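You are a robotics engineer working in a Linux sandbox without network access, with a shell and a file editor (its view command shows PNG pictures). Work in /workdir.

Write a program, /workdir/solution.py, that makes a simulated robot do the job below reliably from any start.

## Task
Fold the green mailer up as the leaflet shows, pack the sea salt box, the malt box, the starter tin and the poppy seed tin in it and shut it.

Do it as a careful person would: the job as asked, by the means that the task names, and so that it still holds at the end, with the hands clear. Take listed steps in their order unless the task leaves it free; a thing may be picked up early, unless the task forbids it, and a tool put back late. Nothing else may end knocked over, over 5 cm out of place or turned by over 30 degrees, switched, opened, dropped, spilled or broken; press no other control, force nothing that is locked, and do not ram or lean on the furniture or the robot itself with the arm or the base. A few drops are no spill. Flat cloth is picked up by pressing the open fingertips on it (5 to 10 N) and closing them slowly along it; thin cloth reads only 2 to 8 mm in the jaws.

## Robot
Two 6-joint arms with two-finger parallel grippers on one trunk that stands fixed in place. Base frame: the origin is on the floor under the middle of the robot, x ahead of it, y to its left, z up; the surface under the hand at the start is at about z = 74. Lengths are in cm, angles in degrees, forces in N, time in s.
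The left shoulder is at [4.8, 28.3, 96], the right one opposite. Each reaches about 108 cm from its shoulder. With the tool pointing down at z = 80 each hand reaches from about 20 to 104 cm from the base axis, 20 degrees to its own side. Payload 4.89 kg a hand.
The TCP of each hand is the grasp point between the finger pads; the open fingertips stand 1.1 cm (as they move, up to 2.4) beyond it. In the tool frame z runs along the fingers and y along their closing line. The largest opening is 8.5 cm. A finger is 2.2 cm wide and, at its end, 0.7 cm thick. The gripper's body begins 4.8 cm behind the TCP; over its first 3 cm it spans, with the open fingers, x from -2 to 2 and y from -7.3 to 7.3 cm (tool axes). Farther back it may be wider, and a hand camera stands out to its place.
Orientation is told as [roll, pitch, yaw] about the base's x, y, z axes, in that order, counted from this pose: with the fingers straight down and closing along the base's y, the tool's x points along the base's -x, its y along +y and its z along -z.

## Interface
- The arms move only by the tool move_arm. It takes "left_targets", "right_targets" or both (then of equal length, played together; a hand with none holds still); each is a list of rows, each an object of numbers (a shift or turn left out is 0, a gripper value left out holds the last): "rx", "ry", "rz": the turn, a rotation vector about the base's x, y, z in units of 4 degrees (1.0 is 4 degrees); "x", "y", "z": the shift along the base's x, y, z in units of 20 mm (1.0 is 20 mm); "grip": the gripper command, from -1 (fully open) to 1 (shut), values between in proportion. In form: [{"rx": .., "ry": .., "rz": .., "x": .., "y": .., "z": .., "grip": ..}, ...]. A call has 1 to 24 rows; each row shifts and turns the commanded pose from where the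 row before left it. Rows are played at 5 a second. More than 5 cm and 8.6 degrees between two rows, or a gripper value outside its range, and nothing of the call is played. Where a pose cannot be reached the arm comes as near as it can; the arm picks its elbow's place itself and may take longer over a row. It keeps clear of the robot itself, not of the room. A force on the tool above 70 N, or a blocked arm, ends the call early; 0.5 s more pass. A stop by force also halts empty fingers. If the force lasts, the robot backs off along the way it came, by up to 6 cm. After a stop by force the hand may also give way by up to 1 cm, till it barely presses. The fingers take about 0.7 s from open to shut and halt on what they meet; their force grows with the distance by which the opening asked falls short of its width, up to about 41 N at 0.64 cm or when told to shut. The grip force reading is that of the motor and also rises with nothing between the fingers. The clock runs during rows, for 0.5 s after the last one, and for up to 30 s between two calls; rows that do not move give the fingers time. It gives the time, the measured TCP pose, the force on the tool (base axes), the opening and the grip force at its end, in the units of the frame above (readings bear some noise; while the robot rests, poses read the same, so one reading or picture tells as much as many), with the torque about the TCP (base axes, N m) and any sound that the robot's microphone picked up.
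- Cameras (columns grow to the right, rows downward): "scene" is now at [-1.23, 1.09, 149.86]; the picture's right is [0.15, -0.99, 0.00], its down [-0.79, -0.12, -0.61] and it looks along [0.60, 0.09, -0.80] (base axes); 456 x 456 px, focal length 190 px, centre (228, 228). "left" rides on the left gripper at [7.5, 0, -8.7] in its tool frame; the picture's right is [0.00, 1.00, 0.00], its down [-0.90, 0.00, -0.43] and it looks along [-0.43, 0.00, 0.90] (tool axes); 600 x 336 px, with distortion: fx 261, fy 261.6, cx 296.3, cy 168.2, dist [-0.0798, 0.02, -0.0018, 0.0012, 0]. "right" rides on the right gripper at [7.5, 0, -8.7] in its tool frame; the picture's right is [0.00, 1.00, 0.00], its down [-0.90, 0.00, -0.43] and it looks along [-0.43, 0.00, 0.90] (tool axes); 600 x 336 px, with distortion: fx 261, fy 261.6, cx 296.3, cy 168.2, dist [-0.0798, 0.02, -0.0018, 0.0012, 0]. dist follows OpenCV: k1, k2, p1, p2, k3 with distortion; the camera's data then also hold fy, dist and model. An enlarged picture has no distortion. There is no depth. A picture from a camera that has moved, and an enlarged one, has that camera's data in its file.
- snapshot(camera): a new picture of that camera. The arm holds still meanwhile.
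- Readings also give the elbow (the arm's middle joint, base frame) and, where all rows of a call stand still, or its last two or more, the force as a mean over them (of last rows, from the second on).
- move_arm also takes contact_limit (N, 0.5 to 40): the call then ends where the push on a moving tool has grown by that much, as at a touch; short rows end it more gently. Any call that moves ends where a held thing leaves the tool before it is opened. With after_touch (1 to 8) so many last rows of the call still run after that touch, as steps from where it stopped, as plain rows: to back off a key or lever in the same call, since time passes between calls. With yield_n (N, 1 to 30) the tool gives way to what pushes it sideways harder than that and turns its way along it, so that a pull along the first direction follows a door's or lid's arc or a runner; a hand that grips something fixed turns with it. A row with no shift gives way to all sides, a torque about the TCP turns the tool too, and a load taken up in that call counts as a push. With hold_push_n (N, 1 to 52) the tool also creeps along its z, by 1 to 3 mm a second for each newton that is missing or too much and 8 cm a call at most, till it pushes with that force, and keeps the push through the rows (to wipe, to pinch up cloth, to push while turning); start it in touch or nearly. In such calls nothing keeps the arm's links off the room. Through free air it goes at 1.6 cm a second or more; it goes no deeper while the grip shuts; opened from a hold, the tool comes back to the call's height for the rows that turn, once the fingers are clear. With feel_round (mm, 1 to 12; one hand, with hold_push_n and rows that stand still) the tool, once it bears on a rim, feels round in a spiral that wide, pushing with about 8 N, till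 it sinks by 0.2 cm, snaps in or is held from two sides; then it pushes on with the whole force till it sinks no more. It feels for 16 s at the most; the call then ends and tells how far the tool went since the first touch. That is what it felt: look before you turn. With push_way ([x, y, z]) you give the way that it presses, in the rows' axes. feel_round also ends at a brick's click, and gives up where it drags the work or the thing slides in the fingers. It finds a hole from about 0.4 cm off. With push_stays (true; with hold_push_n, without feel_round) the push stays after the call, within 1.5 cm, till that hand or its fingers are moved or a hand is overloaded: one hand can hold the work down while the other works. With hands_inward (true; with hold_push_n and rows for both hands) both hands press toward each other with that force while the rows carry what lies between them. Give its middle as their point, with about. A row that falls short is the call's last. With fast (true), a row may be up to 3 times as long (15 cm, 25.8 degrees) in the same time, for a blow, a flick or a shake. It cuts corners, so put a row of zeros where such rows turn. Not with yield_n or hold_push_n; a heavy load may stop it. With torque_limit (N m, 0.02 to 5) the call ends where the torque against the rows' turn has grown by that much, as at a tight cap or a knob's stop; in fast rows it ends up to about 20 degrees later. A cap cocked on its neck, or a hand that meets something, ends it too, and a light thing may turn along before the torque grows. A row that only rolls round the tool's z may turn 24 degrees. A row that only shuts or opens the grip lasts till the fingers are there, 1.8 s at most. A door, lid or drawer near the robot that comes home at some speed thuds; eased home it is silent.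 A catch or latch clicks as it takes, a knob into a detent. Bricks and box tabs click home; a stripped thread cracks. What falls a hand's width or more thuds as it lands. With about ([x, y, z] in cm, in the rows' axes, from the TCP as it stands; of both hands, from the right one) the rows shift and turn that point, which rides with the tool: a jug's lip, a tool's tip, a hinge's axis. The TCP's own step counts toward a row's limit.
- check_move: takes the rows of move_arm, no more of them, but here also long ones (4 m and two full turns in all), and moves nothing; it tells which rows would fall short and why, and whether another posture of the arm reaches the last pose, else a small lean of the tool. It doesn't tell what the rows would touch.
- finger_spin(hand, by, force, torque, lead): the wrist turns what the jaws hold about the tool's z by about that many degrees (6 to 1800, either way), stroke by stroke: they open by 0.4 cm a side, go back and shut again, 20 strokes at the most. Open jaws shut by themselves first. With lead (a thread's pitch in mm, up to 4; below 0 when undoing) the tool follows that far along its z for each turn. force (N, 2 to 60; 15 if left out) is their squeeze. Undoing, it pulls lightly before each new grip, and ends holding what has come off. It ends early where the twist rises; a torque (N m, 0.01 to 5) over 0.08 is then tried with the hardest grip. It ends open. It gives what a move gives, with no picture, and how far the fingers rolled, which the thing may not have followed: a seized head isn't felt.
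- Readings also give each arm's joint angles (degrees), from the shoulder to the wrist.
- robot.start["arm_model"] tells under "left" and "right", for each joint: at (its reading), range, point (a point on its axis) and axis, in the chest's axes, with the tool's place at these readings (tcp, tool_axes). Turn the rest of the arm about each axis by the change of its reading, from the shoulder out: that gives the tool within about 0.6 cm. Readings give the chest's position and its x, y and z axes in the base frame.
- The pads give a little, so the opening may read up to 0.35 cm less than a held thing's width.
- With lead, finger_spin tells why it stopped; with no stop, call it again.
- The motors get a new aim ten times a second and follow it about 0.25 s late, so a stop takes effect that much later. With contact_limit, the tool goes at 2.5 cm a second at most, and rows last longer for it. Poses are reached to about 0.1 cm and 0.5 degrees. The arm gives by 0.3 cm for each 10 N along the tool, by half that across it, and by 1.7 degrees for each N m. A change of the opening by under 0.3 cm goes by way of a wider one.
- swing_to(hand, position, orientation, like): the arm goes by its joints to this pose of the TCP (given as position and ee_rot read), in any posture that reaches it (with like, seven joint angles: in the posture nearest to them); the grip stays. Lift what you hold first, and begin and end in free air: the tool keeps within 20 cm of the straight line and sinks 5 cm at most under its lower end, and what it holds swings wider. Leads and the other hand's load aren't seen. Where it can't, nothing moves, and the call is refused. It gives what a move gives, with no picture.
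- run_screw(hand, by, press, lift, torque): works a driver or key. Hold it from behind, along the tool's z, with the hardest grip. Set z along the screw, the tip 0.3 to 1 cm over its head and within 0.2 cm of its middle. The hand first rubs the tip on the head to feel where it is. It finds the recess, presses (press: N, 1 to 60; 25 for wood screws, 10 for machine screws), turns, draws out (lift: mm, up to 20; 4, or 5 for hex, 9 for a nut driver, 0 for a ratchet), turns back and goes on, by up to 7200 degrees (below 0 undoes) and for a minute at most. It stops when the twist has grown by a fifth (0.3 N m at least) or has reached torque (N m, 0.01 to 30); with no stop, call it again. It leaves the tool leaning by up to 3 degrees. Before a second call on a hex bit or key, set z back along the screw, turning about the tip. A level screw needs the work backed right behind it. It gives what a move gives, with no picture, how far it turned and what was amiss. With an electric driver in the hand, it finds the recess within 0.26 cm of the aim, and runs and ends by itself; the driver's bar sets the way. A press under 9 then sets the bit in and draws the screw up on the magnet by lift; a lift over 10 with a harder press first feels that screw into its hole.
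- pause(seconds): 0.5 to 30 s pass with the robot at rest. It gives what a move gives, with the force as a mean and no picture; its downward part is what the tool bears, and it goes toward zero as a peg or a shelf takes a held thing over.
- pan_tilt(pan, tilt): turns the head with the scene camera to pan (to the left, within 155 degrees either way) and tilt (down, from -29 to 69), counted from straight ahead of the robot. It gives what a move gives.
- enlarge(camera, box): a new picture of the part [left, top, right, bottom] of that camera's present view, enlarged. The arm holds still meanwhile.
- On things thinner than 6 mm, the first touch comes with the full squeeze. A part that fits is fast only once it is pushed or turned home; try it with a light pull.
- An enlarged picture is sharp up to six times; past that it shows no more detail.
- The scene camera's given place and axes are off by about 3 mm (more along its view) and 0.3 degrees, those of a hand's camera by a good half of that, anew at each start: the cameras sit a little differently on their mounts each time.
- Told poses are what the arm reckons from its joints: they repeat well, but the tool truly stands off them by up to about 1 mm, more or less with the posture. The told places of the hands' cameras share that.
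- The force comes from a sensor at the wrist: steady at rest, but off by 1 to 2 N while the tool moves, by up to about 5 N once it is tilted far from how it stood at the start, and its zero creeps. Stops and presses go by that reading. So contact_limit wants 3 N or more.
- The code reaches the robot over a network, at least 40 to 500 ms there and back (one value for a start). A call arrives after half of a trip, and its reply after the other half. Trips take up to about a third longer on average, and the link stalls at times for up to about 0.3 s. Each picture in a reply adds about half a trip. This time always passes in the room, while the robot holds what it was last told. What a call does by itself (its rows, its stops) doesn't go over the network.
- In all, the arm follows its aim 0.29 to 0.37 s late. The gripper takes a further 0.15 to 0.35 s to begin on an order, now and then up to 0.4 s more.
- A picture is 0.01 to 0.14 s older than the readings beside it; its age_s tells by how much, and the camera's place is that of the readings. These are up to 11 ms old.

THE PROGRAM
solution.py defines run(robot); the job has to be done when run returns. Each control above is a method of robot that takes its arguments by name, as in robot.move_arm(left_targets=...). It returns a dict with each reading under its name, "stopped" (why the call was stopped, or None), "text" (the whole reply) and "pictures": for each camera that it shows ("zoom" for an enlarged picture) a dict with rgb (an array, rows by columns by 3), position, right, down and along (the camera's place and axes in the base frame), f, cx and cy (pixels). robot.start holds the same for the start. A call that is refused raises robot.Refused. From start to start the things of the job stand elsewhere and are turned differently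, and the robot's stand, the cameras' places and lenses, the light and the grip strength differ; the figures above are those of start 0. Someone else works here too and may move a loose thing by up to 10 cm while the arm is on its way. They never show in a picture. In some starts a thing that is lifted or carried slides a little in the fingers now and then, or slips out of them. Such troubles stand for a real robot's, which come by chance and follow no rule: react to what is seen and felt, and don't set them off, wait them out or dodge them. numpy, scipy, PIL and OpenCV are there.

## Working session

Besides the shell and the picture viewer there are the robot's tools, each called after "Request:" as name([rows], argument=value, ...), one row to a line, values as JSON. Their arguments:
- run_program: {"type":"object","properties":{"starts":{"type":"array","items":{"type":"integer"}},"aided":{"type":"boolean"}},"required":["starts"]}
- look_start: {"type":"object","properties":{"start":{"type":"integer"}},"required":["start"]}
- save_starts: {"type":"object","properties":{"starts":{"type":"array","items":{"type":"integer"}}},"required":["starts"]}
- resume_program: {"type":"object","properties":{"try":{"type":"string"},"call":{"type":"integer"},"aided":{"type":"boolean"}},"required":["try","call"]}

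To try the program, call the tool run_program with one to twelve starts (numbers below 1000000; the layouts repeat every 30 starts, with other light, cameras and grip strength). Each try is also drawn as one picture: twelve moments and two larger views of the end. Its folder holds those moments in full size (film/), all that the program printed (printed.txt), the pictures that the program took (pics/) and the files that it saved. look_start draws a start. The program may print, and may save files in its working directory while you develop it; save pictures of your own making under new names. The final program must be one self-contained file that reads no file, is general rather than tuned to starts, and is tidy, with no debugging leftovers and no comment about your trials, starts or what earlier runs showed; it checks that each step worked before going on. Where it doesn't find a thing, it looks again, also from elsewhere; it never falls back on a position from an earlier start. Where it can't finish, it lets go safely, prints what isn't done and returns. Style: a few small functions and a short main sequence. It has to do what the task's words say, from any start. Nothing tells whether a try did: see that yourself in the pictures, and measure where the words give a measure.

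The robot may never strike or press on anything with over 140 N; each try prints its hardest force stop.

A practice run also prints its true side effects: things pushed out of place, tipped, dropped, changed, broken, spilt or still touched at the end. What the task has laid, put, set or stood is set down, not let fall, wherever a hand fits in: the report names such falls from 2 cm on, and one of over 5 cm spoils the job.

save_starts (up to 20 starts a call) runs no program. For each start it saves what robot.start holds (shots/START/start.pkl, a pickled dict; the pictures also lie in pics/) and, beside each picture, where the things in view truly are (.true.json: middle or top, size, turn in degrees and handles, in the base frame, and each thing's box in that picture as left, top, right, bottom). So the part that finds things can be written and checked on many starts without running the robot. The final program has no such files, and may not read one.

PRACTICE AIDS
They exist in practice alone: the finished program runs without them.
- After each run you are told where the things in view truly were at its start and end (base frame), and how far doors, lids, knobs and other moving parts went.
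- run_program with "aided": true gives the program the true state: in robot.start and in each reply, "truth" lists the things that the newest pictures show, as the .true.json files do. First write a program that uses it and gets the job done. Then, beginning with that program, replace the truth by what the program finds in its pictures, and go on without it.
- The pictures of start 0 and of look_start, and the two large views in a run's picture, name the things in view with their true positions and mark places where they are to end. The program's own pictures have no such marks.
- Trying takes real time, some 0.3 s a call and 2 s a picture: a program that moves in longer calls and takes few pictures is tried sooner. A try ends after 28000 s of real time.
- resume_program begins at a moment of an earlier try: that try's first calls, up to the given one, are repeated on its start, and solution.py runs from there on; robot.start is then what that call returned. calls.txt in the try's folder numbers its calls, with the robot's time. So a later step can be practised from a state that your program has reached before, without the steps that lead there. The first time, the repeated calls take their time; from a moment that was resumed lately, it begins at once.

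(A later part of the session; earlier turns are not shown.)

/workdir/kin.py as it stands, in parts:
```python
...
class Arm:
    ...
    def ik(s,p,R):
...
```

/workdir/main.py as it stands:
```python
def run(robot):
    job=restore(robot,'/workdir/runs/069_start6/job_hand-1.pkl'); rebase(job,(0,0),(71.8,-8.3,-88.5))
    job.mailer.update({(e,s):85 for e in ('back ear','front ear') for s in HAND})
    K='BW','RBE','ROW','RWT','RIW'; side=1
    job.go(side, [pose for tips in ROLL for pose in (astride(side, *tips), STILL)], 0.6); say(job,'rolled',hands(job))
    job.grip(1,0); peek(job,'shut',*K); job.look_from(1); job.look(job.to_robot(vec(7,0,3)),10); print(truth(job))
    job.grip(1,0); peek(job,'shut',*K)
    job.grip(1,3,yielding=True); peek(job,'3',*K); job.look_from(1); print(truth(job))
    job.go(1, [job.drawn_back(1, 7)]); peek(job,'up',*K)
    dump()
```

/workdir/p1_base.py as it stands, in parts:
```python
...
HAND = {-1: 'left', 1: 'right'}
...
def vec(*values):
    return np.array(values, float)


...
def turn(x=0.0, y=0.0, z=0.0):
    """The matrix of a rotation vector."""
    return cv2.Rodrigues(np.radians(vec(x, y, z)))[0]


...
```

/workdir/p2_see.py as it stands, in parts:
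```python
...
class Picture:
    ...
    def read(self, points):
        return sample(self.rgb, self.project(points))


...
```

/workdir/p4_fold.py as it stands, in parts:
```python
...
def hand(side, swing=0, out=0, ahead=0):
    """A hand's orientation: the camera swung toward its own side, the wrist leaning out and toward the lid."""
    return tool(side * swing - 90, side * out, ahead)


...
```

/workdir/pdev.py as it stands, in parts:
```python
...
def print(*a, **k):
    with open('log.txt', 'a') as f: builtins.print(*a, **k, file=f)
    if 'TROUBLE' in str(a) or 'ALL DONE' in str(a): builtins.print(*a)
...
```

View /workdir/m1.png

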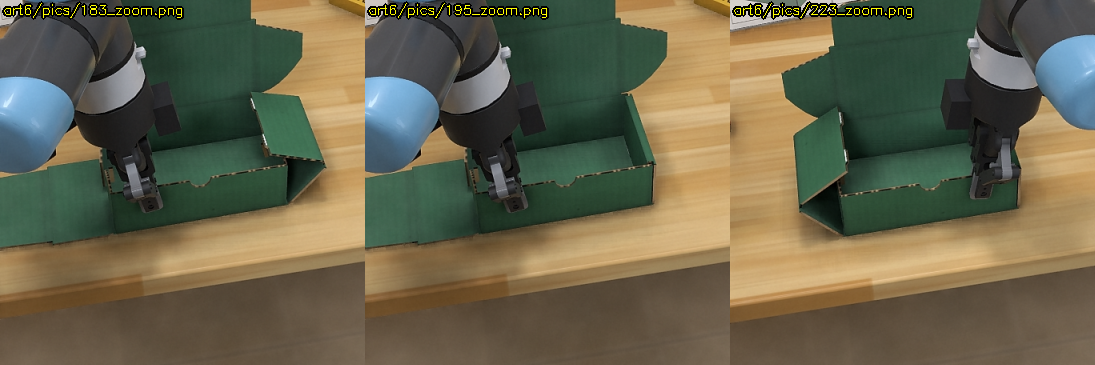

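```bash
cd /workdir && cat > t7.py <<'EOF'
import kin
exec(''.join(open(f).read() for f in ('p1_base.py','p2_see.py','p3_place.py','p4_fold.py')))
def margin(side,y,yaw,lean,ahead,u):
    arm=kin.Arm(HAND[side]); A=turn(z=yaw)
    for x in np.arange(64,82,0.25):
        R=A@hand(side,0,lean,ahead); p=vec(x,y,74)+A@vec(side*u,23.7,2.4)-R[:,2]*2.39
        if x==64:
            for k in range(4): arm.ik(p,R)
        if arm.ik(p,R)>0.1: return f'{x-72.25:5.1f}/{j5:3.0f}'
        j5=arm.q[4]
    return '  9+'
for lean,ahead in ((54,0),(60,0),(60,-4),(65,-4)):
    print(lean,ahead)
    for y in (0,-3,-6,-10):
        print('  ',y,[margin(1,y,yaw,lean,ahead,5.8) for yaw in (-95,-90,-85)])
EOF
python3 t7.py
```

```text
54 0
   0 ['  4.2/ 36', '  1.5/ 36', ' -1.0/ 36']
   -3 ['  4.8/ 36', '  2.0/ 36', ' -0.5/ 36']
   -6 ['  5.0/ 36', '  2.2/ 36', ' -0.2/ 37']
   -10 ['  5.2/ 36', '  2.5/ 36', '  0.0/ 37']
60 0
   0 ['  4.5/ 30', '  1.8/ 30', ' -1.0/ 30']
   -3 ['  4.8/ 30', '  2.0/ 30', ' -0.8/ 30']
   -6 ['  5.0/ 30', '  2.2/ 30', ' -0.5/ 31']
   -10 ['  5.2/ 30', '  2.5/ 31', ' -0.2/ 31']
60 -4
   0 ['  5.5/ 31', '  3.0/ 30', '  0.5/ 30']
   -3 ['  6.0/ 30', '  3.5/ 30', '  1.0/ 30']
   -6 ['  6.5/ 30', '  3.8/ 30', '  1.2/ 30']
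   -10 ['  6.8/ 30', '  4.0/ 30', '  1.5/ 30']
65 -4
   0 ['  5.5/ 26', '  3.0/ 25', '  0.2/ 25']
   -3 ['  6.0/ 25', '  3.5/ 25', '  0.8/ 25']
   -6 ['  6.2/ 25', '  3.8/ 25', '  1.0/ 25']
   -10 ['  6.5/ 25', '  4.0/ 25', '  1.2/ 26']
```

```bash
cd /workdir && cat mk.sh && wc -l p*.py main.py && cat p1_base.py
```

```text
#!/bin/sh
cat p1_base.py p2_see.py p3_place.py p4_fold.py p5_pack.py p6_shut.py p7_main.py "$@" > solution.py
  190 p1_base.py
  285 p2_see.py
  437 p3_place.py
  261 p4_fold.py
   71 p5_pack.py
   95 p6_shut.py
   36 p7_main.py
   89 pdev.py
   10 main.py
 1474 total
"""Fold the green mailer, pack the two boxes and the two tins in it, and shut it.

The flat blank is slid to the table's front edge, where a finger can get under it. Its walls are
creased and raised, the side walls are rolled over the ears till their tabs lock, the goods are
set in, and the lid is shut with its wings and flap inside.

Lengths are in cm, angles in degrees. Hand poses are given in the mailer's frame: the origin is
on the table under the middle of the base panel, u runs to the right, v toward the lid and z up.
A side is +1 for the right and -1 for the left, and also names the hand of that side. A pose is
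[fingertip point, orientation, opening]; whatever is left out or None stays as it was.
"""
import re
from contextlib import suppress
from itertools import chain, zip_longest

import cv2
import numpy as np
from scipy.spatial.transform import Rotation

HAND = {-1: 'left', 1: 'right'}
POINTING_DOWN = np.diag([-1.0, 1.0, -1.0])
STILL = [None]
blend = np.interp


class Trouble(Exception):
    """A step has not worked."""


def check(passed, otherwise):
    if not passed:
        raise Trouble(otherwise)


# ---------------------------------------------------------------- geometry

def vec(*values):
    return np.array(values, float)


def cos_sin(angle):
    return np.cos(np.radians(angle)), np.sin(np.radians(angle))


def wrap(angle, period=360):
    return (angle + period / 2) % period - period / 2


def turn(x=0.0, y=0.0, z=0.0):
    """The matrix of a rotation vector."""
    return cv2.Rodrigues(np.radians(vec(x, y, z)))[0]


def turn_between(first, second):
    return np.degrees(Rotation.from_matrix(second @ first.T).as_rotvec())


def tool(camera=-90, lean_u=0, lean_v=0):
    """Fingers down, the camera toward the given bearing, the wrist leaning toward +u and +v."""
    return turn(-lean_v, lean_u) @ turn(z=camera + 180) @ POINTING_DOWN


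def finger_length(opening):
    """How far the fingertips stand beyond the TCP."""
    return 2.39 + 5.7 * (np.sqrt(1 - (opening / 11.4 - 0.105) ** 2) - 0.9945)


def against(point, normal, axes, gap=0.15):
    """The pose in which the shut fingertips bear on a card with this normal at this point."""
    normal = vec(*normal)
    offset = gap + 1.1 * abs(axes[:, 0] @ normal) + 0.7 * abs(axes[:, 1] @ normal)
    return [vec(*point) + offset * normal, axes, 0]


# ---------------------------------------------------------------- the arms

class Arms:
    """Moves the fingertips through poses in the mailer's frame."""

    def __init__(self, robot):
        self.robot, self.reply = robot, robot.start
        self.origin, self.axes = vec(70, 0, 74), turn(z=-90)
        self.opening = {side: min(8.5, self.width(side)) for side in HAND}
        self.aim, self.clicks = {}, 0
        self.sync()

    def to_robot(self, points):
        return points @ self.axes.T + self.origin

    def to_mailer(self, points):
        return (points - self.origin) @ self.axes

    def width(self, side):
        return self.reply[HAND[side] + '_width']

    def force(self, side):
        return vec(*self.reply[HAND[side] + '_wrist_force']) @ self.axes

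    def measured(self, side):
        angles = self.reply[HAND[side] + '_ee_rot']
        axes = Rotation.from_euler('xyz', angles, degrees=True).as_matrix() @ POINTING_DOWN
        return vec(*self.reply[HAND[side] + '_position']), axes

    def sync(self, sides=HAND):
        self.aim.update({side: self.measured(side) for side in sides})

    def tip(self, side, measured=False):
        place, axes = self.measured(side) if measured else self.aim[side]
        return self.to_mailer(place + axes[:, 2] * finger_length(self.opening[side]))

    def orientation(self, side):
        return self.axes.T @ self.aim[side][1]

    def drawn_back(self, side, distance):
        return self.tip(side) - self.orientation(side)[:, 2] * distance

    def paths(self, poses, step):
        """Each hand's poses with as many between them as the rows need; the hands keep in step."""
        paths = {side: [(self.tip(side), self.orientation(side), self.opening[side])] for side in poses}
        for targets in zip_longest(*poses.values()):
            legs, count = [], 1
            for path, pose in zip(paths.values(), targets):
                pose = (pose + [None, None])[:3] if isinstance(pose, list) else [pose, None, None]
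                point, axes, opening = (old if new is None else new for old, new in zip(path[-1], pose))
                shift, spin, spread = point - path[-1][0], turn_between(path[-1][1], axes), opening - path[-1][2]
                legs.append((*path[-1], shift, spin, spread))
                count = max(count, np.linalg.norm(shift) / step, abs(spread) / 2.5,
                            np.linalg.norm(spin) / min(8, 4 * step + 2))
            for path, (point, axes, opening, shift, spin, spread) in zip(paths.values(), legs):
                path += [(point + part * shift, turn(*part * spin) @ axes, opening + part * spread)
                         for part in np.linspace(0, 1, int(count + 0.999) + 1)[1:]]
        return {side: path[1:] for side, path in paths.items()}

    def rows(self, side, path):
        """The rows that lead along a path, and the aim after them."""
        rows, aim, before = [], self.aim[side], self.opening[side]
        for point, axes, opening in path:
            axes = self.axes @ axes
            place = self.to_robot(point) - axes[:, 2] * finger_length(opening)
            steps = *(place - aim[0]) / 2, *turn_between(aim[1], axes) / 4
            rows.append(dict(zip(('x', 'y', 'z', 'rx', 'ry', 'rz'), map(float, steps))))
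            if abs(opening - before) > 1e-6:
                rows[-1]['grip'] = float(np.clip(1 - opening / 4.25, -1, 1))
            aim, before = (place, axes), opening
        return rows, aim

    def move(self, poses, step=3.5, carrying=False, yielding=False, **options):
        """Take the hands through their poses together; tell why they were stopped, if they were."""
        paths, done = self.paths(poses, step), 0
        while done < max(map(len, paths.values())):
            targets = {}
            for side, path in paths.items():
                part = path[done:done + 24]
                targets[HAND[side] + '_targets'], self.aim[side] = self.rows(side, part)
                self.opening[side] = part[-1][2]
            self.reply = self.robot.move_arm(**targets, **options)
            self.clicks += ''.join(re.findall('heard:.*', self.reply['text'])).count('click')
            stopped = self.reply['stopped']
            if stopped:
                self.sync()
                if 'left the tool' in stopped and not carrying:
                    done += max(0, int(re.search(r'row (\d+)', stopped).group(1)) - 1)
                    self.opening.update({side: path[done][2] + 1e-3 for side, path in paths.items()})
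                    continue
                check(carrying or 'contact_limit' in options, 'a hand was stopped: ' + stopped)
                return stopped
            if 'hold_push_n' in options:
                self.sync(paths)
            elif not yielding and any(np.linalg.norm(self.measured(s)[0] - self.aim[s][0]) > 1 for s in paths):
                self.sync(paths)
                raise Trouble('a hand did not get to its place')
            done += 24
        return None

    def go(self, side, poses, step=3.5, **options):
        return self.move({side: poses}, step, **options)

    def grip(self, side, opening, **options):
        self.go(side, [[None, None, opening], STILL, STILL], **options)

    def hold_down(self, side, force):
        """Press the card under the fingers on the table, and leave the push on."""
        touched = self.go(side, [self.tip(side) - (0, 0, 2.6)], 0.3, contact_limit=4)
        check(touched, 'the fingers found no card to hold down')
        self.go(side, [STILL] * 5, hold_push_n=force, push_way=[0, 0, -1], push_stays=True)

    def stop_holding(self, side):
        self.go(side, [self.tip(side) + (0, 0, 2.5), STILL], yielding=True)
        self.sync([side])
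```

```bash
cd /workdir && cat p4_fold.py
```

```text
# ---------------------------------------------------------------- folding the tray

def hand(side, swing=0, out=0, ahead=0):
    """A hand's orientation: the camera swung toward its own side, the wrist leaning out and toward the lid."""
    return tool(side * swing - 90, side * out, ahead)


def stand_by(job, sides=HAND):
    """Take the hands out to the sides of the mailer."""
    job.move({side: [[vec(27 * side, -8, 14), hand(side), 0]] for side in sides})


def observe(job, *folds):
    """Find the mailer's place anew, and the angles of the named folds."""
    picture = job.look(job.to_robot(vec(0, 5, 4)), 26)
    mailer = job.mailer
    for _ in range(2):
        mailer = fit_mailer(picture, mailer, POSE, span=12)[0]
        for fold in folds:
            mailer[fold] = find_fold(picture, mailer, fold, range(-44, 125, 4))
        mailer, found = fit_mailer(picture, mailer, {**POSE, **dict.fromkeys(folds, 8)}, span=6)
        if sum(found.values()) > 130:
            job.mailer = mailer
            job.take_frame(mailer)
            return [mailer[fold] for fold in folds]
        picture = job.look(job.to_robot(vec(0, 5, 4)), 36)
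        mailer = search_mailer(picture, job.mailer, np.arange(-45, 46, 3))
        check(mailer, 'the mailer is not found')
    raise Trouble('the mailer is not folded as it should be')


def behind_back_wall(side, angle, radius=19, u=5.8):
    axes = hand(side, blend(angle, (10, 90), (0, 90)), blend(angle, (20, 70, 120, 160), (54, 48, 15, 10)),
                blend(angle, (20, 90, 120, 160), (0, 12, 15, 5)))
    cos, sin = cos_sin(angle)
    return against((side * u, 5.4 + radius * cos, HALF_CARD + radius * sin), (0, sin, -cos), axes)


def raise_back_wall(job, side):
    """Tip the blank over the table's edge to get a finger under its flap; then hold the base and lift the flap."""
    spot, pressing = vec(-3 * side, -11.2, 0), hand(-side, out=10)
    x, y, _ = job.to_robot(spot)
    depth = 0.21 * (edge_x(job, y) - x) - 2 * HALF_CARD
    job.move({-side: [[spot + (0, 0, 6), pressing, 0], spot + (0, 0, 1)],
              side: [[vec(14 * side, 23.7, 8), behind_back_wall(side, 0)[1], 0], vec(11 * side, 23.7, 2.4)]})
    job.go(-side, [against(spot - (0, 0, depth), (0, 0, 1), pressing, gap=0)], 0.3)
    job.go(side, [vec(5.8 * side, 23.7, 2.4)], 2)
    job.go(-side, [spot + (0, 0, 1), spot + (0, 0, 5), [vec(-side, -0.5, 6), hand(-side, ahead=-38), 8],
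                   vec(-side, -0.5, 2.6)], 2)
    job.hold_down(-side, 14)
    job.go(side, [behind_back_wall(side, angle) for angle in (*range(15, 116, 5), *range(105, 44, -10))], 2)
    job.stop_holding(-side)
    job.move({side: [job.tip(side) + (16 * side, 0, 0)], -side: [job.tip(-side) + (0, -4, 4)]})
    job.mailer['back'] = 62


def crease_back_wall(job, side, beyond):
    """Fold the back wall forward far enough that it springs back to upright."""
    def near_hinge(angle):
        return behind_back_wall(side, angle, 5.2, 0)

    start = int(job.mailer['back']) - 17
    point, axes, _ = behind_back_wall(side, start)
    job.move({-side: [[vec(-17.5 * side, 0, 6), hand(-side, 90, 30), 6.5], vec(-17.5 * side, 0, 1.9)],
              side: [[point + (16 * side, 0, 0), axes, 0], point]})
    job.hold_down(-side, 18)
    job.go(side, [behind_back_wall(side, angle, u=blend(angle, (100, 120), (5.8, 0)))
                  for angle in (*range(start, 121, 5), 125)] + [near_hinge(122), near_hinge(135)], 2)
    job.go(side, [near_hinge(angle) for angle in range(140, 171, 5)], 0.25, contact_limit=8)
    job.go(side, [job.tip(side) + (0, -0.5, -1.3)], 0.25, yielding=True)
    for _ in range(14):
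        _, v, z = job.tip(side, measured=True) - (0, 5.3, HALF_CARD)
        if np.degrees(np.arctan2(z, v) + np.arcsin(0.46 / np.hypot(z, v))) > beyond:
            break
        job.go(side, [job.tip(side) + (0, -0.1, -0.28), STILL], 0.15, yielding=True)
    job.go(side, [*map(near_hinge, range(150, 119, -10)), behind_back_wall(side, 120, u=0),
                  *(behind_back_wall(side, angle) for angle in (100, 85, 70))], 2)
    job.go(side, [job.tip(side) + (16 * side, 0, 0)])
    job.stop_holding(-side)
    job.mailer.update({'back': 95, ('back ear', -1): -37, ('back ear', 1): -37})


def fold_back_wall(job):
    side, beyond = 1 if job.mailer['y'] <= 0 else -1, 158
    for _ in range(6):
        if job.mailer.get('back', 0) < 35:
            raise_back_wall(job, side)
        else:
            crease_back_wall(job, side, beyond)
            beyond += 3
        stand_by(job)
        if observe(job, 'back')[0] > 86:
            return
    raise Trouble('the back wall does not stay up')


def outside_front_wall(angle, radius=4.8):
    axes, (cos, sin) = hand(1, out=10, ahead=blend(angle, (60, 120), (-30, -15))), cos_sin(angle)
    return [vec(5, -5.4 - radius * cos - 0.15 * sin, HALF_CARD + radius * sin - 0.15 * cos) + 1.1 * axes[:, 0], axes, 0]


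def pinch(job, side, thickness):
    job.grip(side, 0)
    check(thickness - 0.2 < job.width(side) < thickness + 0.4, 'the fingers missed the card')


def let_go(job, side):
    job.grip(side, 3, yielding=True)
    job.go(side, [job.drawn_back(side, 7)])


def pinch_front_wall(job, side):
    """Draw the leaning front wall upright between the jaws, and hold the mailer by it."""
    job.go(side, [vec(16 * side, -8, 12), [vec(6.3 * side, -6.4, 11), hand(side, 90, 10), 6.5], vec(5 * side, -6.4, 3.6)])
    job.go(side, [[vec(5 * side, -5.4, 3.6), None, 1.5], [None, None, 0]], 0.4)
    pinch(job, side, 0.3)


def fold_front_wall(job):
    """Lift the overhanging front wall from below, crease it and draw the mailer on to the table by it."""
    job.move({-1: [[vec(-15, -3, 6), hand(-1, 0, 25, -16), 0], vec(-4, -2, 4), vec(-4, 0.8, 1.9)],
              1: [[vec(5, -15, 6), outside_front_wall(0)[1], 0], vec(5, -15, -2)]})
    job.hold_down(-1, 16)
    angles = *range(-10, 111, 10), 112, *range(105, 44, -10)
    job.go(1, [outside_front_wall(-20, 5), *map(outside_front_wall, angles)], 1.5)
    job.go(1, [job.tip(1) + (0, -2, 4), vec(9, -8, 12)])
    pinch_front_wall(job, 1)
    job.stop_holding(-1)
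    job.go(-1, [job.tip(-1) - (0, 1, 0), job.drawn_back(-1, 9) - (3, 1, 0), vec(-22, -2, 12)])
    job.go(1, [job.tip(1) + (0, DRAW_IN, 0)], 1)
    job.mailer['x'], job.mailer['y'], _ = job.to_robot(vec(0, DRAW_IN, 0))
    job.mailer['front'] = 90
    check(observe(job, 'front')[0] > 80, 'the front wall is not up')
    felt = np.clip(job.tip(1, measured=True)[1] + 5.45, -0.5, 0.5)  # the jaws place the wall better than the head does
    job.correction = job.correction[0], job.correction[1] + job.axes[:, 1] * felt
    observe(job)


def behind_ear(side, end, angle):
    if end > 0:
        axes = hand(side, 0, blend(angle, (130, 165), (50, 43)), blend(angle, (0, 60, 110, 165), (10, -10, -12, -28)))
    else:
        axes = hand(side, 0, 50, blend(angle, (0, 70, 130, 165), (-10, 0, 0, 8)))
    (cos, sin), radius = cos_sin(angle), 3.7 if end > 0 else 3.4
    return against((side * (9 + radius * cos), end * (5.4 - radius * sin), 2.1), (side * sin, end * cos, 0), axes)


def fold_ears(job, side):
    """Fold the ears of one side in so far that they spring back to square."""
    for end, ear, start in ((1, ('back ear', side), -40), (-1, ('front ear', side), -10)):
        for _ in range(3):
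            point, axes, _ = behind_ear(side, end, start)
            job.go(side, [[point + (6 * side, 3 * end, 5), axes, 0], point + (2 * side, 2.5 * end, 0),
                          point + (0, 1.5 * end, 0)])
            job.go(side, [behind_ear(side, end, angle) for angle in (*range(start, 161, 10), 169)], 1.5)
            job.go(side, [STILL, *(behind_ear(side, end, angle) for angle in range(155, 64, -15))], 1.5)
            job.go(side, [job.tip(side) + (9 * side, 0, 4)])
            job.mailer[ear] = 85
            if observe(job, 'back', ear)[1] > 65:
                break
        else:
            raise Trouble(f'the {HAND[side]} {ear[0]} does not stay in')


def under_side_wall(side, angle):
    axes, (cos, sin) = hand(side, 0, blend(angle, (0, 90), (45, 40)), blend(angle, (30, 90), (0, -10))), cos_sin(angle)
    return against((side * (9.33 + 11.2 * cos), 0, HALF_CARD + 11.2 * sin), (side * sin, 0, -cos), axes)


def straighten_back_wall(job, side):
    """Push the lid forward, as the ear of a leaning back wall stands too high for the side wall to go over."""
    beside, behind = vec(22 * side, 10.5, 11.5), vec(11.5 * side, 10.5, 11.5)
    job.go(side, [[vec(22 * side, 0, 9), hand(side, 0, 45), 0], beside, behind])
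    job.go(side, [vec(11.5 * side, 5.2, 11.5), STILL], 1)
    job.go(side, [behind, beside, vec(22 * side, 0, 9)])
    job.mailer['back'] = 90


def raise_side_wall(job, side):
    """Tip the mailer with the other hand, so that a finger gets under the side wall, and stand that up."""
    point, axes = job.tip(-side), job.orientation(-side)
    tipping, edge = turn(y=-7 * side), vec((-9.5 if job.mailer.get(('outer', -side)) else -22) * side, 0, 0)
    job.move({-side: [[edge + tipping @ (point - edge), tipping @ axes]],
              side: [[vec(25.5 * side, 0, 6), hand(side, 0, 45), 0]]}, 1.5)
    job.go(side, [vec(24.5 * side, 0, 1), vec(20.5 * side, 0, 1)], 1.5)
    job.go(-side, [[point, axes]], 0.7)
    job.mailer['outer', side] = 90
    for start in (10, 30, 30, 30):
        job.go(side, [under_side_wall(side, angle) for angle in (*range(start, 91, 10), 95)], 1)
        back, outer = observe(job, 'back', ('outer', side))
        check(outer > 75, f'the {HAND[side]} wall did not come up')
        if back > 85:
            return
        straighten_back_wall(job, side)


def astride(side, inner, outer):
    """The pose with one fingertip at each of two points (u, z) across a side wall."""
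    (u, z), (across, drop) = np.add(inner, outer) / 2, np.subtract(outer, inner) * (1, -1)
    axes = turn(x=10) @ hand(side, 0, np.degrees(np.arctan2(drop, across)))
    return [vec(side * u, 0, z), axes, np.hypot(across, drop) - 0.7]


ROLL = (((7.3, 11.15), (11.3, 7.8)), ((5.3, 9.55), (10, 5.5)), ((4.3, 7.05), (9.85, 4.2)), ((4.5, 4.5), (9.85, 2.9)),
        ((5.9, 2.45), (9.85, 2.1)), ((7.4, 2), (9.85, 2)), ((8.15, 2), (9.85, 2)))
ROLL_AGAIN = (((10, 12), (16, 7)), ((9, 10), (14.5, 4)), ((6, 9.5), (11, 5)), *ROLL[1:])


def roll_side_wall(job, side, stages):
    """Roll the inner wall down over the ears between the jaws. False if it springs open again."""
    job.go(side, [pose for tips in stages for pose in (astride(side, *tips), STILL)], 0.6)
    job.grip(side, 0)
    let_go(job, side)
    job.go(side, [job.tip(side) + (0, 0, 2), [vec(22 * side, 0, 11), hand(side, 0, 45), 0]])
    u, v = np.meshgrid(np.arange(11.5, 13, 0.2), np.arange(-4, 1, 0.5))
    return shows_card(job.look(job.origin, 20), job.to_robot(np.stack([side * u, v, u - 9], -1))).mean() < 0.5


def press_wall_top(job, side, v):
    job.go(side, [[vec(8.9 * side, v, 10), hand(side, ahead=-10), 0], vec(8.9 * side, v, 7.3)])
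    job.go(side, [vec(8.9 * side, v, 5.5)], 0.2, contact_limit=12)
    job.go(side, [vec(8.9 * side, v, 9)])


def lock_side_wall(job, side):
    """Raise a side wall, roll it in and press on it till both tabs have clicked."""
    straighten_back_wall(job, side)
    raise_side_wall(job, side)
    job.clicks = 0
    rolled = roll_side_wall(job, side, ROLL)
    for v in (-0.5, 0.5, -2, 2, 0):
        if rolled:
            press_wall_top(job, side, v)
            if job.clicks >= 2:
                job.mailer.update({('top', side): 81, ('inner', side): 98})
                return
        straighten_back_wall(job, side)
        rolled = rolled or roll_side_wall(job, side, ROLL_AGAIN)
    raise Trouble(f'the tabs of the {HAND[side]} wall did not lock')


def hand_over(job, side):
    """Pass the front wall to the hand of this side."""
    pinch_front_wall(job, side)
    let_go(job, -side)
    job.go(-side, [vec(-20 * side, -6, 12)])
    observe(job)


def fold_side_walls(job):
    fold_ears(job, -1)
    hand_over(job, -1)
    fold_ears(job, 1)
    lock_side_wall(job, 1)
    hand_over(job, 1)
    lock_side_wall(job, -1)
    let_go(job, 1)
    stand_by(job)
    check(min(observe(job, 'back', 'front', ('outer', -1), ('outer', 1))) > 75, 'the walls do not stand')
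```

```bash
cd /workdir && cat p2_see.py
```

```text
# ---------------------------------------------------------------- the mailer's shape

def mailer_panels():
    """For each panel of the flat blank: its parent, a point on its hinge, the hinge's axis and its outline."""
    def whole(*half):
        return [*half, *((-u, v) for u, v in reversed(half))]

    ear = [(9, 5.7), (14, 5.7), (14, 9.8), (11.7, 11.2), (9, 11.3)]
    wing = [(8.2, 11.8), (9, 11.85), (10, 12.2), (11, 13), (12, 14.1), (13.4, 16.2), (13.4, 19.7), (8.2, 21.4)]
    panels = {
        'base': (None, (0, 0), (1, 0), whole((9.33, -5.4), (9.33, 5.4))),
        'front': ('base', (0, -5.4), (-1, 0), whole((9.1, -5.4), (9.1, -11.5))),
        'back': ('base', (0, 5.4), (1, 0), whole((9.1, 5.4), (9.1, 11.5))),
        'lid': ('back', (0, 11.5), (1, 0), whole((8.2, 11.5), (8.2, 21.95))),
        'flap': ('lid', (0, 21.95), (1, 0), whole((7.7, 21.95), (7.7, 25.5), (7.1, 26.9), (5.7, 27.5))),
    }
    for side in HAND:
        for name, parent, outline in (
                ('front ear', 'front', [(u, -v) for u, v in ear]),
                ('back ear', 'back', ear),
                ('wing', 'lid', wing),
                ('outer', 'base', [(9.33, -5.55), (15.42, -5.55), (15.42, 5.55), (9.33, 5.55)]),
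                ('top', ('outer', side), [(15.42, -5.55), (16.1, -5.55), (16.1, 5.55), (15.42, 5.55)]),
                ('inner', ('top', side), [(16.1, -5.1), (22.2, -4.85), (22.2, 4.85), (16.1, 5.1)])):
            outline = [(side * u, v) for u, v in outline]
            panels[name, side] = parent, outline[0], (0, -side), outline
    return {name: (parent, vec(*point, 0), vec(*axis, 0), np.c_[outline, np.zeros(len(outline))])
            for name, (parent, point, axis, outline) in panels.items()}


def along_outline(corners, spacing=0.4):
    """Points along a panel's outline, and their outward normals."""
    points, normals = [], []
    for start, end in zip(corners, np.roll(corners, -1, 0)):
        count = int(np.linalg.norm(end - start) / spacing) + 1
        normal = np.cross(end - start, (0, 0, 1)) / np.linalg.norm(end - start)
        points += list(np.linspace(start, end, 2 * count + 1)[1::2])
        normals += [normal * np.sign(normal @ (start - corners.mean(0)))] * count
    return np.array(points), np.array(normals)


PANELS = mailer_panels()
EDGES = {name: along_outline(panel[3]) for name, panel in PANELS.items()}
HALF_CARD = 0.15


def frames(mailer):
    """Each panel's turn and shift, for a mailer given by x, y, z, yaw and the angles of its folds."""
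    found = {}
    for name, (parent, point, axis, _) in PANELS.items():
        if parent is None:
            found[name] = turn(z=mailer['yaw']), vec(mailer['x'], mailer['y'], mailer['z'] + HALF_CARD)
        else:
            (axes, shift), fold = found[parent], turn(*axis * mailer.get(name, 0))
            found[name] = axes @ fold, axes @ (point - fold @ point) + shift
    return found


def outlines(mailer):
    return [PANELS[name][3] @ axes.T + shift for name, (axes, shift) in frames(mailer).items()]


# ---------------------------------------------------------------- seeing

class Picture:
    """An undistorted picture and its camera, whose place may be corrected by a turn and a shift."""

    def __init__(self, data, correction=(np.eye(3), np.zeros(3))):
        self.lens = np.array([[data['f'], 0, data['cx'] - 0.5],
                              [0, data.get('fy', data['f']), data['cy'] - 0.5], [0, 0, 1]])
        self.rgb = np.float32(data['rgb'])
        if data.get('dist') is not None:
            self.rgb = cv2.undistort(self.rgb, self.lens, vec(*data['dist']))
        self.place = correction[0] @ data['position'] + correction[1]
        self.axes = np.array([data['right'], data['down'], data['along']]) @ correction[0].T

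    def project(self, points):
        seen = (points - self.place) @ self.axes.T @ self.lens.T
        return seen[..., :2] / np.maximum(seen[..., 2:], 1)

    def ground(self, pixels, z):
        """The points at this height that the pixels show."""
        rays = np.insert(pixels, 2, 1, axis=-1) @ np.linalg.inv(self.lens).T @ self.axes
        return self.place + rays * (z - self.place[2]) / rays[..., 2:]

    def read(self, points):
        return sample(self.rgb, self.project(points))


def sample(image, pixels):
    return cv2.remap(image, np.float32(pixels), None, cv2.INTER_LINEAR)


def hull(points):
    return cv2.convexHull(np.float32(points))[:, 0]


def draw(shape, polygons):
    mask = np.zeros(shape[:2], np.uint8)
    for polygon in polygons:
        cv2.fillPoly(mask, [np.int32(np.round(np.clip(polygon, -5000, 5000) * 16))], 1, shift=4)
    return mask


def tints(rgb):
    """How much red outweighs green, and green outweighs blue, whatever the brightness."""
    red, green, blue = np.moveaxis(rgb, -1, 0)
    return (red - green) / (red + green + 20), (green - blue) / (green + blue + 20)


def greenness(rgb):
    """About 0.2 on the card, 0 on grey or blue things and -0.1 on the wood."""
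    red, yellow = tints(rgb)
    return np.minimum(-red, np.maximum(3 * yellow, 0))


def shows_card(picture, points):
    return greenness(picture.read(points)) > 0.07


def silhouette(picture, mailer):
    """The points of each panel that should lie on the mailer's outline, their pixels and normals."""
    covered = draw(picture.rgb.shape, map(picture.project, outlines(mailer)))
    points, pixels, normals = {}, [], []
    for name, (axes, shift) in frames(mailer).items():
        edge, outward = EDGES[name]
        edge = edge + (0, 0, HALF_CARD * np.sign((picture.place - shift) @ axes[:, 2]))
        at, out, on = (picture.project((edge + 0.1 * step) @ axes.T + shift)
                       for step in (0, outward, np.cross(outward, (0, 0, 1))))
        normal = (on - at)[:, ::-1] * (1, -1)
        normal *= np.sign(np.sum(normal * (out - at), 1))[:, None] / (np.hypot(*normal.T)[:, None] + 1e-9)
        near = sample(covered, at[:, None] + normal[:, None] * vec(3, 4, 6)[:, None]).any(1)
        keep = ~near & np.all((at > 4) & (at < vec(*covered.shape[::-1]) - 5), 1)
        points[name] = edge[keep]
        pixels.append(at[keep])
        normals.append(normal[keep])
    return points, np.concatenate(pixels), np.concatenate(normals)


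def find_edges(green, pixels, normals, span):
    """How far along each normal the card gives way to the table; NaN where it nowhere does."""
    steps = np.arange(-span - 3, span + 4)
    profile = sample(green, pixels[:, None] + normals[:, None] * steps[:, None])
    inside, outside = profile[:, :-6] + profile[:, 1:-5], profile[:, 5:-1] + profile[:, 6:]
    before, after = profile[:, 3:-3] - 0.04, profile[:, 4:-2] - 0.04
    offsets = steps[3:-3] + before / np.maximum(before - after, 1e-6)
    offsets[~((inside > 0.16) & (outside < -0.06) & (before >= 0) & (after < 0))] = np.inf
    nearest = offsets[np.arange(len(offsets)), np.abs(offsets).argmin(1)]
    return np.where(np.isfinite(nearest), nearest, np.nan)


def fit_mailer(picture, guess, free, span=16):
    """Fit the values named in free (each with its likely error) to the outline in a picture.

    Also tells, for each panel, how many of its outline points were found where they should be.
    """
    green = greenness(cv2.GaussianBlur(picture.rgb, (0, 0), 0.8))
    mailer = {**{name: 0 for name in free}, **guess}
    start, prior = vec(*(mailer[name] for name in free)), np.diag(1 / vec(*free.values()))

    def projected(state):
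        return np.concatenate([picture.project(points[name] @ axes.T + shift)
                               for name, (axes, shift) in frames(state).items()])

    for width in np.geomspace(span, 3, 8):
        points, pixels, normals = silhouette(picture, mailer)
        check(len(pixels), 'the mailer is out of sight')
        offsets = find_edges(green, pixels, normals, int(width))
        slopes = np.array([np.sum((projected({**mailer, name: mailer[name] + 0.05}) - pixels) * normals, 1) / 0.05
                           for name in free]).T
        known, values = np.isfinite(offsets), vec(*(mailer[name] for name in free))
        change = np.zeros(len(free))
        for _ in range(4):
            weights = 0.3 / np.hypot(1, (offsets - slopes @ change)[known] / (width / 4))
            change = np.linalg.lstsq(np.r_[slopes[known] * weights[:, None], prior],
                                     np.r_[offsets[known] * weights, prior @ (start - values)], rcond=None)[0]
        mailer.update(zip(free, values + change))
    hits = np.split(np.abs(offsets) < 2, np.cumsum([len(edge) for edge in points.values()])[:-1])
    return mailer, {name: int(hit.sum()) for name, hit in zip(points, hits)}


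def find_fold(picture, mailer, fold, angles):
    """The angle of a fold at which the panels' cut edges, which are brown, lie best on those in a picture."""
    def lines(panels, width):
        pixels = [np.int32(np.round(picture.project(corners))) for corners in panels]
        return cv2.polylines(np.zeros(green.shape, np.uint8), pixels, True, 1, width) > 0

    green = np.clip(greenness(cv2.GaussianBlur(picture.rgb, (0, 0), 0.8)), 0, 0.2)
    edges = cv2.dilate(green, np.ones((7, 7))) - cv2.erode(green, np.ones((3, 3))) - 0.025
    flat, bent = (outlines({**mailer, fold: angle}) for angle in (0, 90))
    edges[lines([one for one, other in zip(flat, bent) if np.allclose(one, other)], 9)] = 0
    return max(angles, key=lambda angle: edges[lines(outlines({**mailer, fold: angle}), 1)].sum())


CELL = 0.5
GRID = np.stack(np.meshgrid(np.arange(35, 125, CELL), np.arange(-70, 70, CELL), 0, indexing='ij'), -1)[:, :, 0]


def on_grid(points):
    return (points[..., 1::-1] - GRID[0, 0, 1::-1]) / CELL


def search_mailer(picture, guess, turns):
    """The rough place of a mailer of known shape anywhere on the table, or None."""
    green = np.float32(shows_card(picture, GRID + (0, 0, guess['z'])))
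    best = 0.4, None
    for yaw in guess['yaw'] + turns:
        shadows = [picture.ground(picture.project(corners), guess['z']) for corners in outlines({**guess, 'yaw': yaw})]
        shape = draw((193, 193), [(corners[:, 1::-1] - (guess['y'], guess['x'])) / CELL + 96 for corners in shadows])
        score = cv2.filter2D(green, -1, 2.0 * shape - cv2.dilate(shape, np.ones((13, 13))), borderType=0)
        x, y, _ = GRID.reshape(-1, 3)[score.argmax()]
        if score.max() / shape.sum() > best[0]:
            best = score.max() / shape.sum(), {**guess, 'x': x, 'y': y, 'yaw': yaw}
    return best[1]


def find_table_edge(picture, height, y):
    """The table's front edge in a picture from above: its x at the given y, and its bearing from the y axis."""
    across, along = np.arange(45, 80, 0.2), np.arange(-30, 30, 0.5)
    best = 0, None
    for bearing in np.arange(-12, 12.1, 0.25):
        x = across[:, None] - along * np.tan(np.radians(bearing))
        rgb = picture.read(np.stack(np.broadcast_arrays(x, y + along, height), -1))
        warmth = rgb[..., 0] - rgb[..., 2]
        bare = (greenness(rgb) < 0.04) & (rgb.max(-1) > 25)
        rise = (np.clip(warmth[4:] - warmth[:-4], -60, 60) * (bare[4:] & bare[:-4])).sum(1)
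        rise = np.convolve(rise, (1, 2, 3, 2, 1), 'same') / 9
        if rise.max() > best[0]:
            best = rise.max(), (across[rise.argmax() + 2], bearing)
    return best[1] if best[0] > 400 else None


RIM = np.array([cos_sin(angle) for angle in range(0, 360, 15)])
BRICK = np.array([(x, y, z) for x in (-1, 1) for y in (-1, 1) for z in (-1, 1)])
DISC = np.array([(x, y, z) for x, y in RIM for z in (-1, 1)])
BOX_POSTURES = [BRICK * half for half in ((2.9, 1.9, 0.95), (2.9, 0.95, 1.9), (1.9, 0.95, 2.9))]
TIN_POSTURES = [DISC * (2.45, 2.45, 0.95), DISC[:, (0, 2, 1)] * (2.45, 0.95, 2.45)]
COLOURS = {
    'sea salt box': lambda red, yellow, level: (abs(red) < 0.07) & (abs(yellow - 0.02) < 0.09) & (level > 85),
    'malt box': lambda red, yellow, level: (red > 0.02) & (red < 0.2) & (yellow > 0.31),
    'starter tin': lambda red, yellow, level: (red > 0.08) & (red > yellow + 0.04),
    'poppy seed tin': lambda red, yellow, level: (red < 0.03) & (yellow < -0.06),
}


class Good:
    """One of the things to pack, as it lies: its corners in the robot's frame, and how well it was seen."""

    def __init__(self, name, shape, centre, yaw, misfit):
        self.name, self.centre, self.yaw, self.misfit = name, centre, yaw, misfit
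        self.size = np.ptp(shape, axis=0)
        self.corners = shape @ turn(z=yaw).T + centre


def fit_good(picture, name, blob, floor):
    """The place and posture in which a thing's outline matches a patch of pixels best."""
    extent, fits = (blob @ RIM.T).max(0), []
    for posture, shape in enumerate(BOX_POSTURES if 'box' in name else TIN_POSTURES):
        centre = picture.ground((blob.min(0) + blob.max(0)) / 2, floor + shape[:, 2].max())
        slopes = RIM @ (picture.project(centre + np.eye(3)[:2]) - picture.project(centre)).T
        scale = np.sqrt(2 * np.mean(slopes ** 2))
        for yaw in range(0, 180, 2 if posture == 0 and 'box' in name else 10):
            error = extent - (picture.project(shape @ turn(z=yaw).T + centre) @ RIM.T).max(0)
            error += np.clip(-error.mean(), 0, 1.2 + 0.1 * scale)  # the colour fades at the outline
            shift = np.linalg.lstsq(slopes, error, rcond=None)[0]
            misfit = np.sqrt(np.mean((error - slopes @ shift) ** 2)) / scale
            fits.append((misfit + 0.08 * (posture > 0), yaw, posture, centre + (*shift, 0), shape))
    misfit, yaw, _, centre, shape = min(fits, key=lambda fit: fit[:3])
    return Good(name, shape, centre, yaw, misfit)


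def find_good(picture, name, floor, near, within):
    """The best match for a thing within some distance of a point, or None."""
    rgb = cv2.GaussianBlur(picture.rgb, (0, 0), 0.7)
    scale = picture.lens[0, 0] / np.linalg.norm(near - picture.place)
    patch = np.uint8(COLOURS[name](*tints(rgb), rgb[..., 1]))
    for operation, size in ((cv2.MORPH_OPEN, 0.15), (cv2.MORPH_CLOSE, 0.8), (cv2.MORPH_OPEN, 0.5)):
        kernel = cv2.getStructuringElement(cv2.MORPH_ELLIPSE, (int(size * scale) | 1,) * 2)
        patch = cv2.morphologyEx(patch, operation, kernel)
    blobs = [hull(blob) for blob in cv2.findContours(patch, cv2.RETR_EXTERNAL, 1)[0]]
    goods = [fit_good(picture, name, blob, floor) for blob in blobs if 3 < cv2.contourArea(blob) / scale ** 2 < 90]
    goods = [good for good in goods if good.misfit < 0.3 and np.linalg.norm(good.centre - near) < within]
    return min(goods, key=lambda good: good.misfit, default=None)
```

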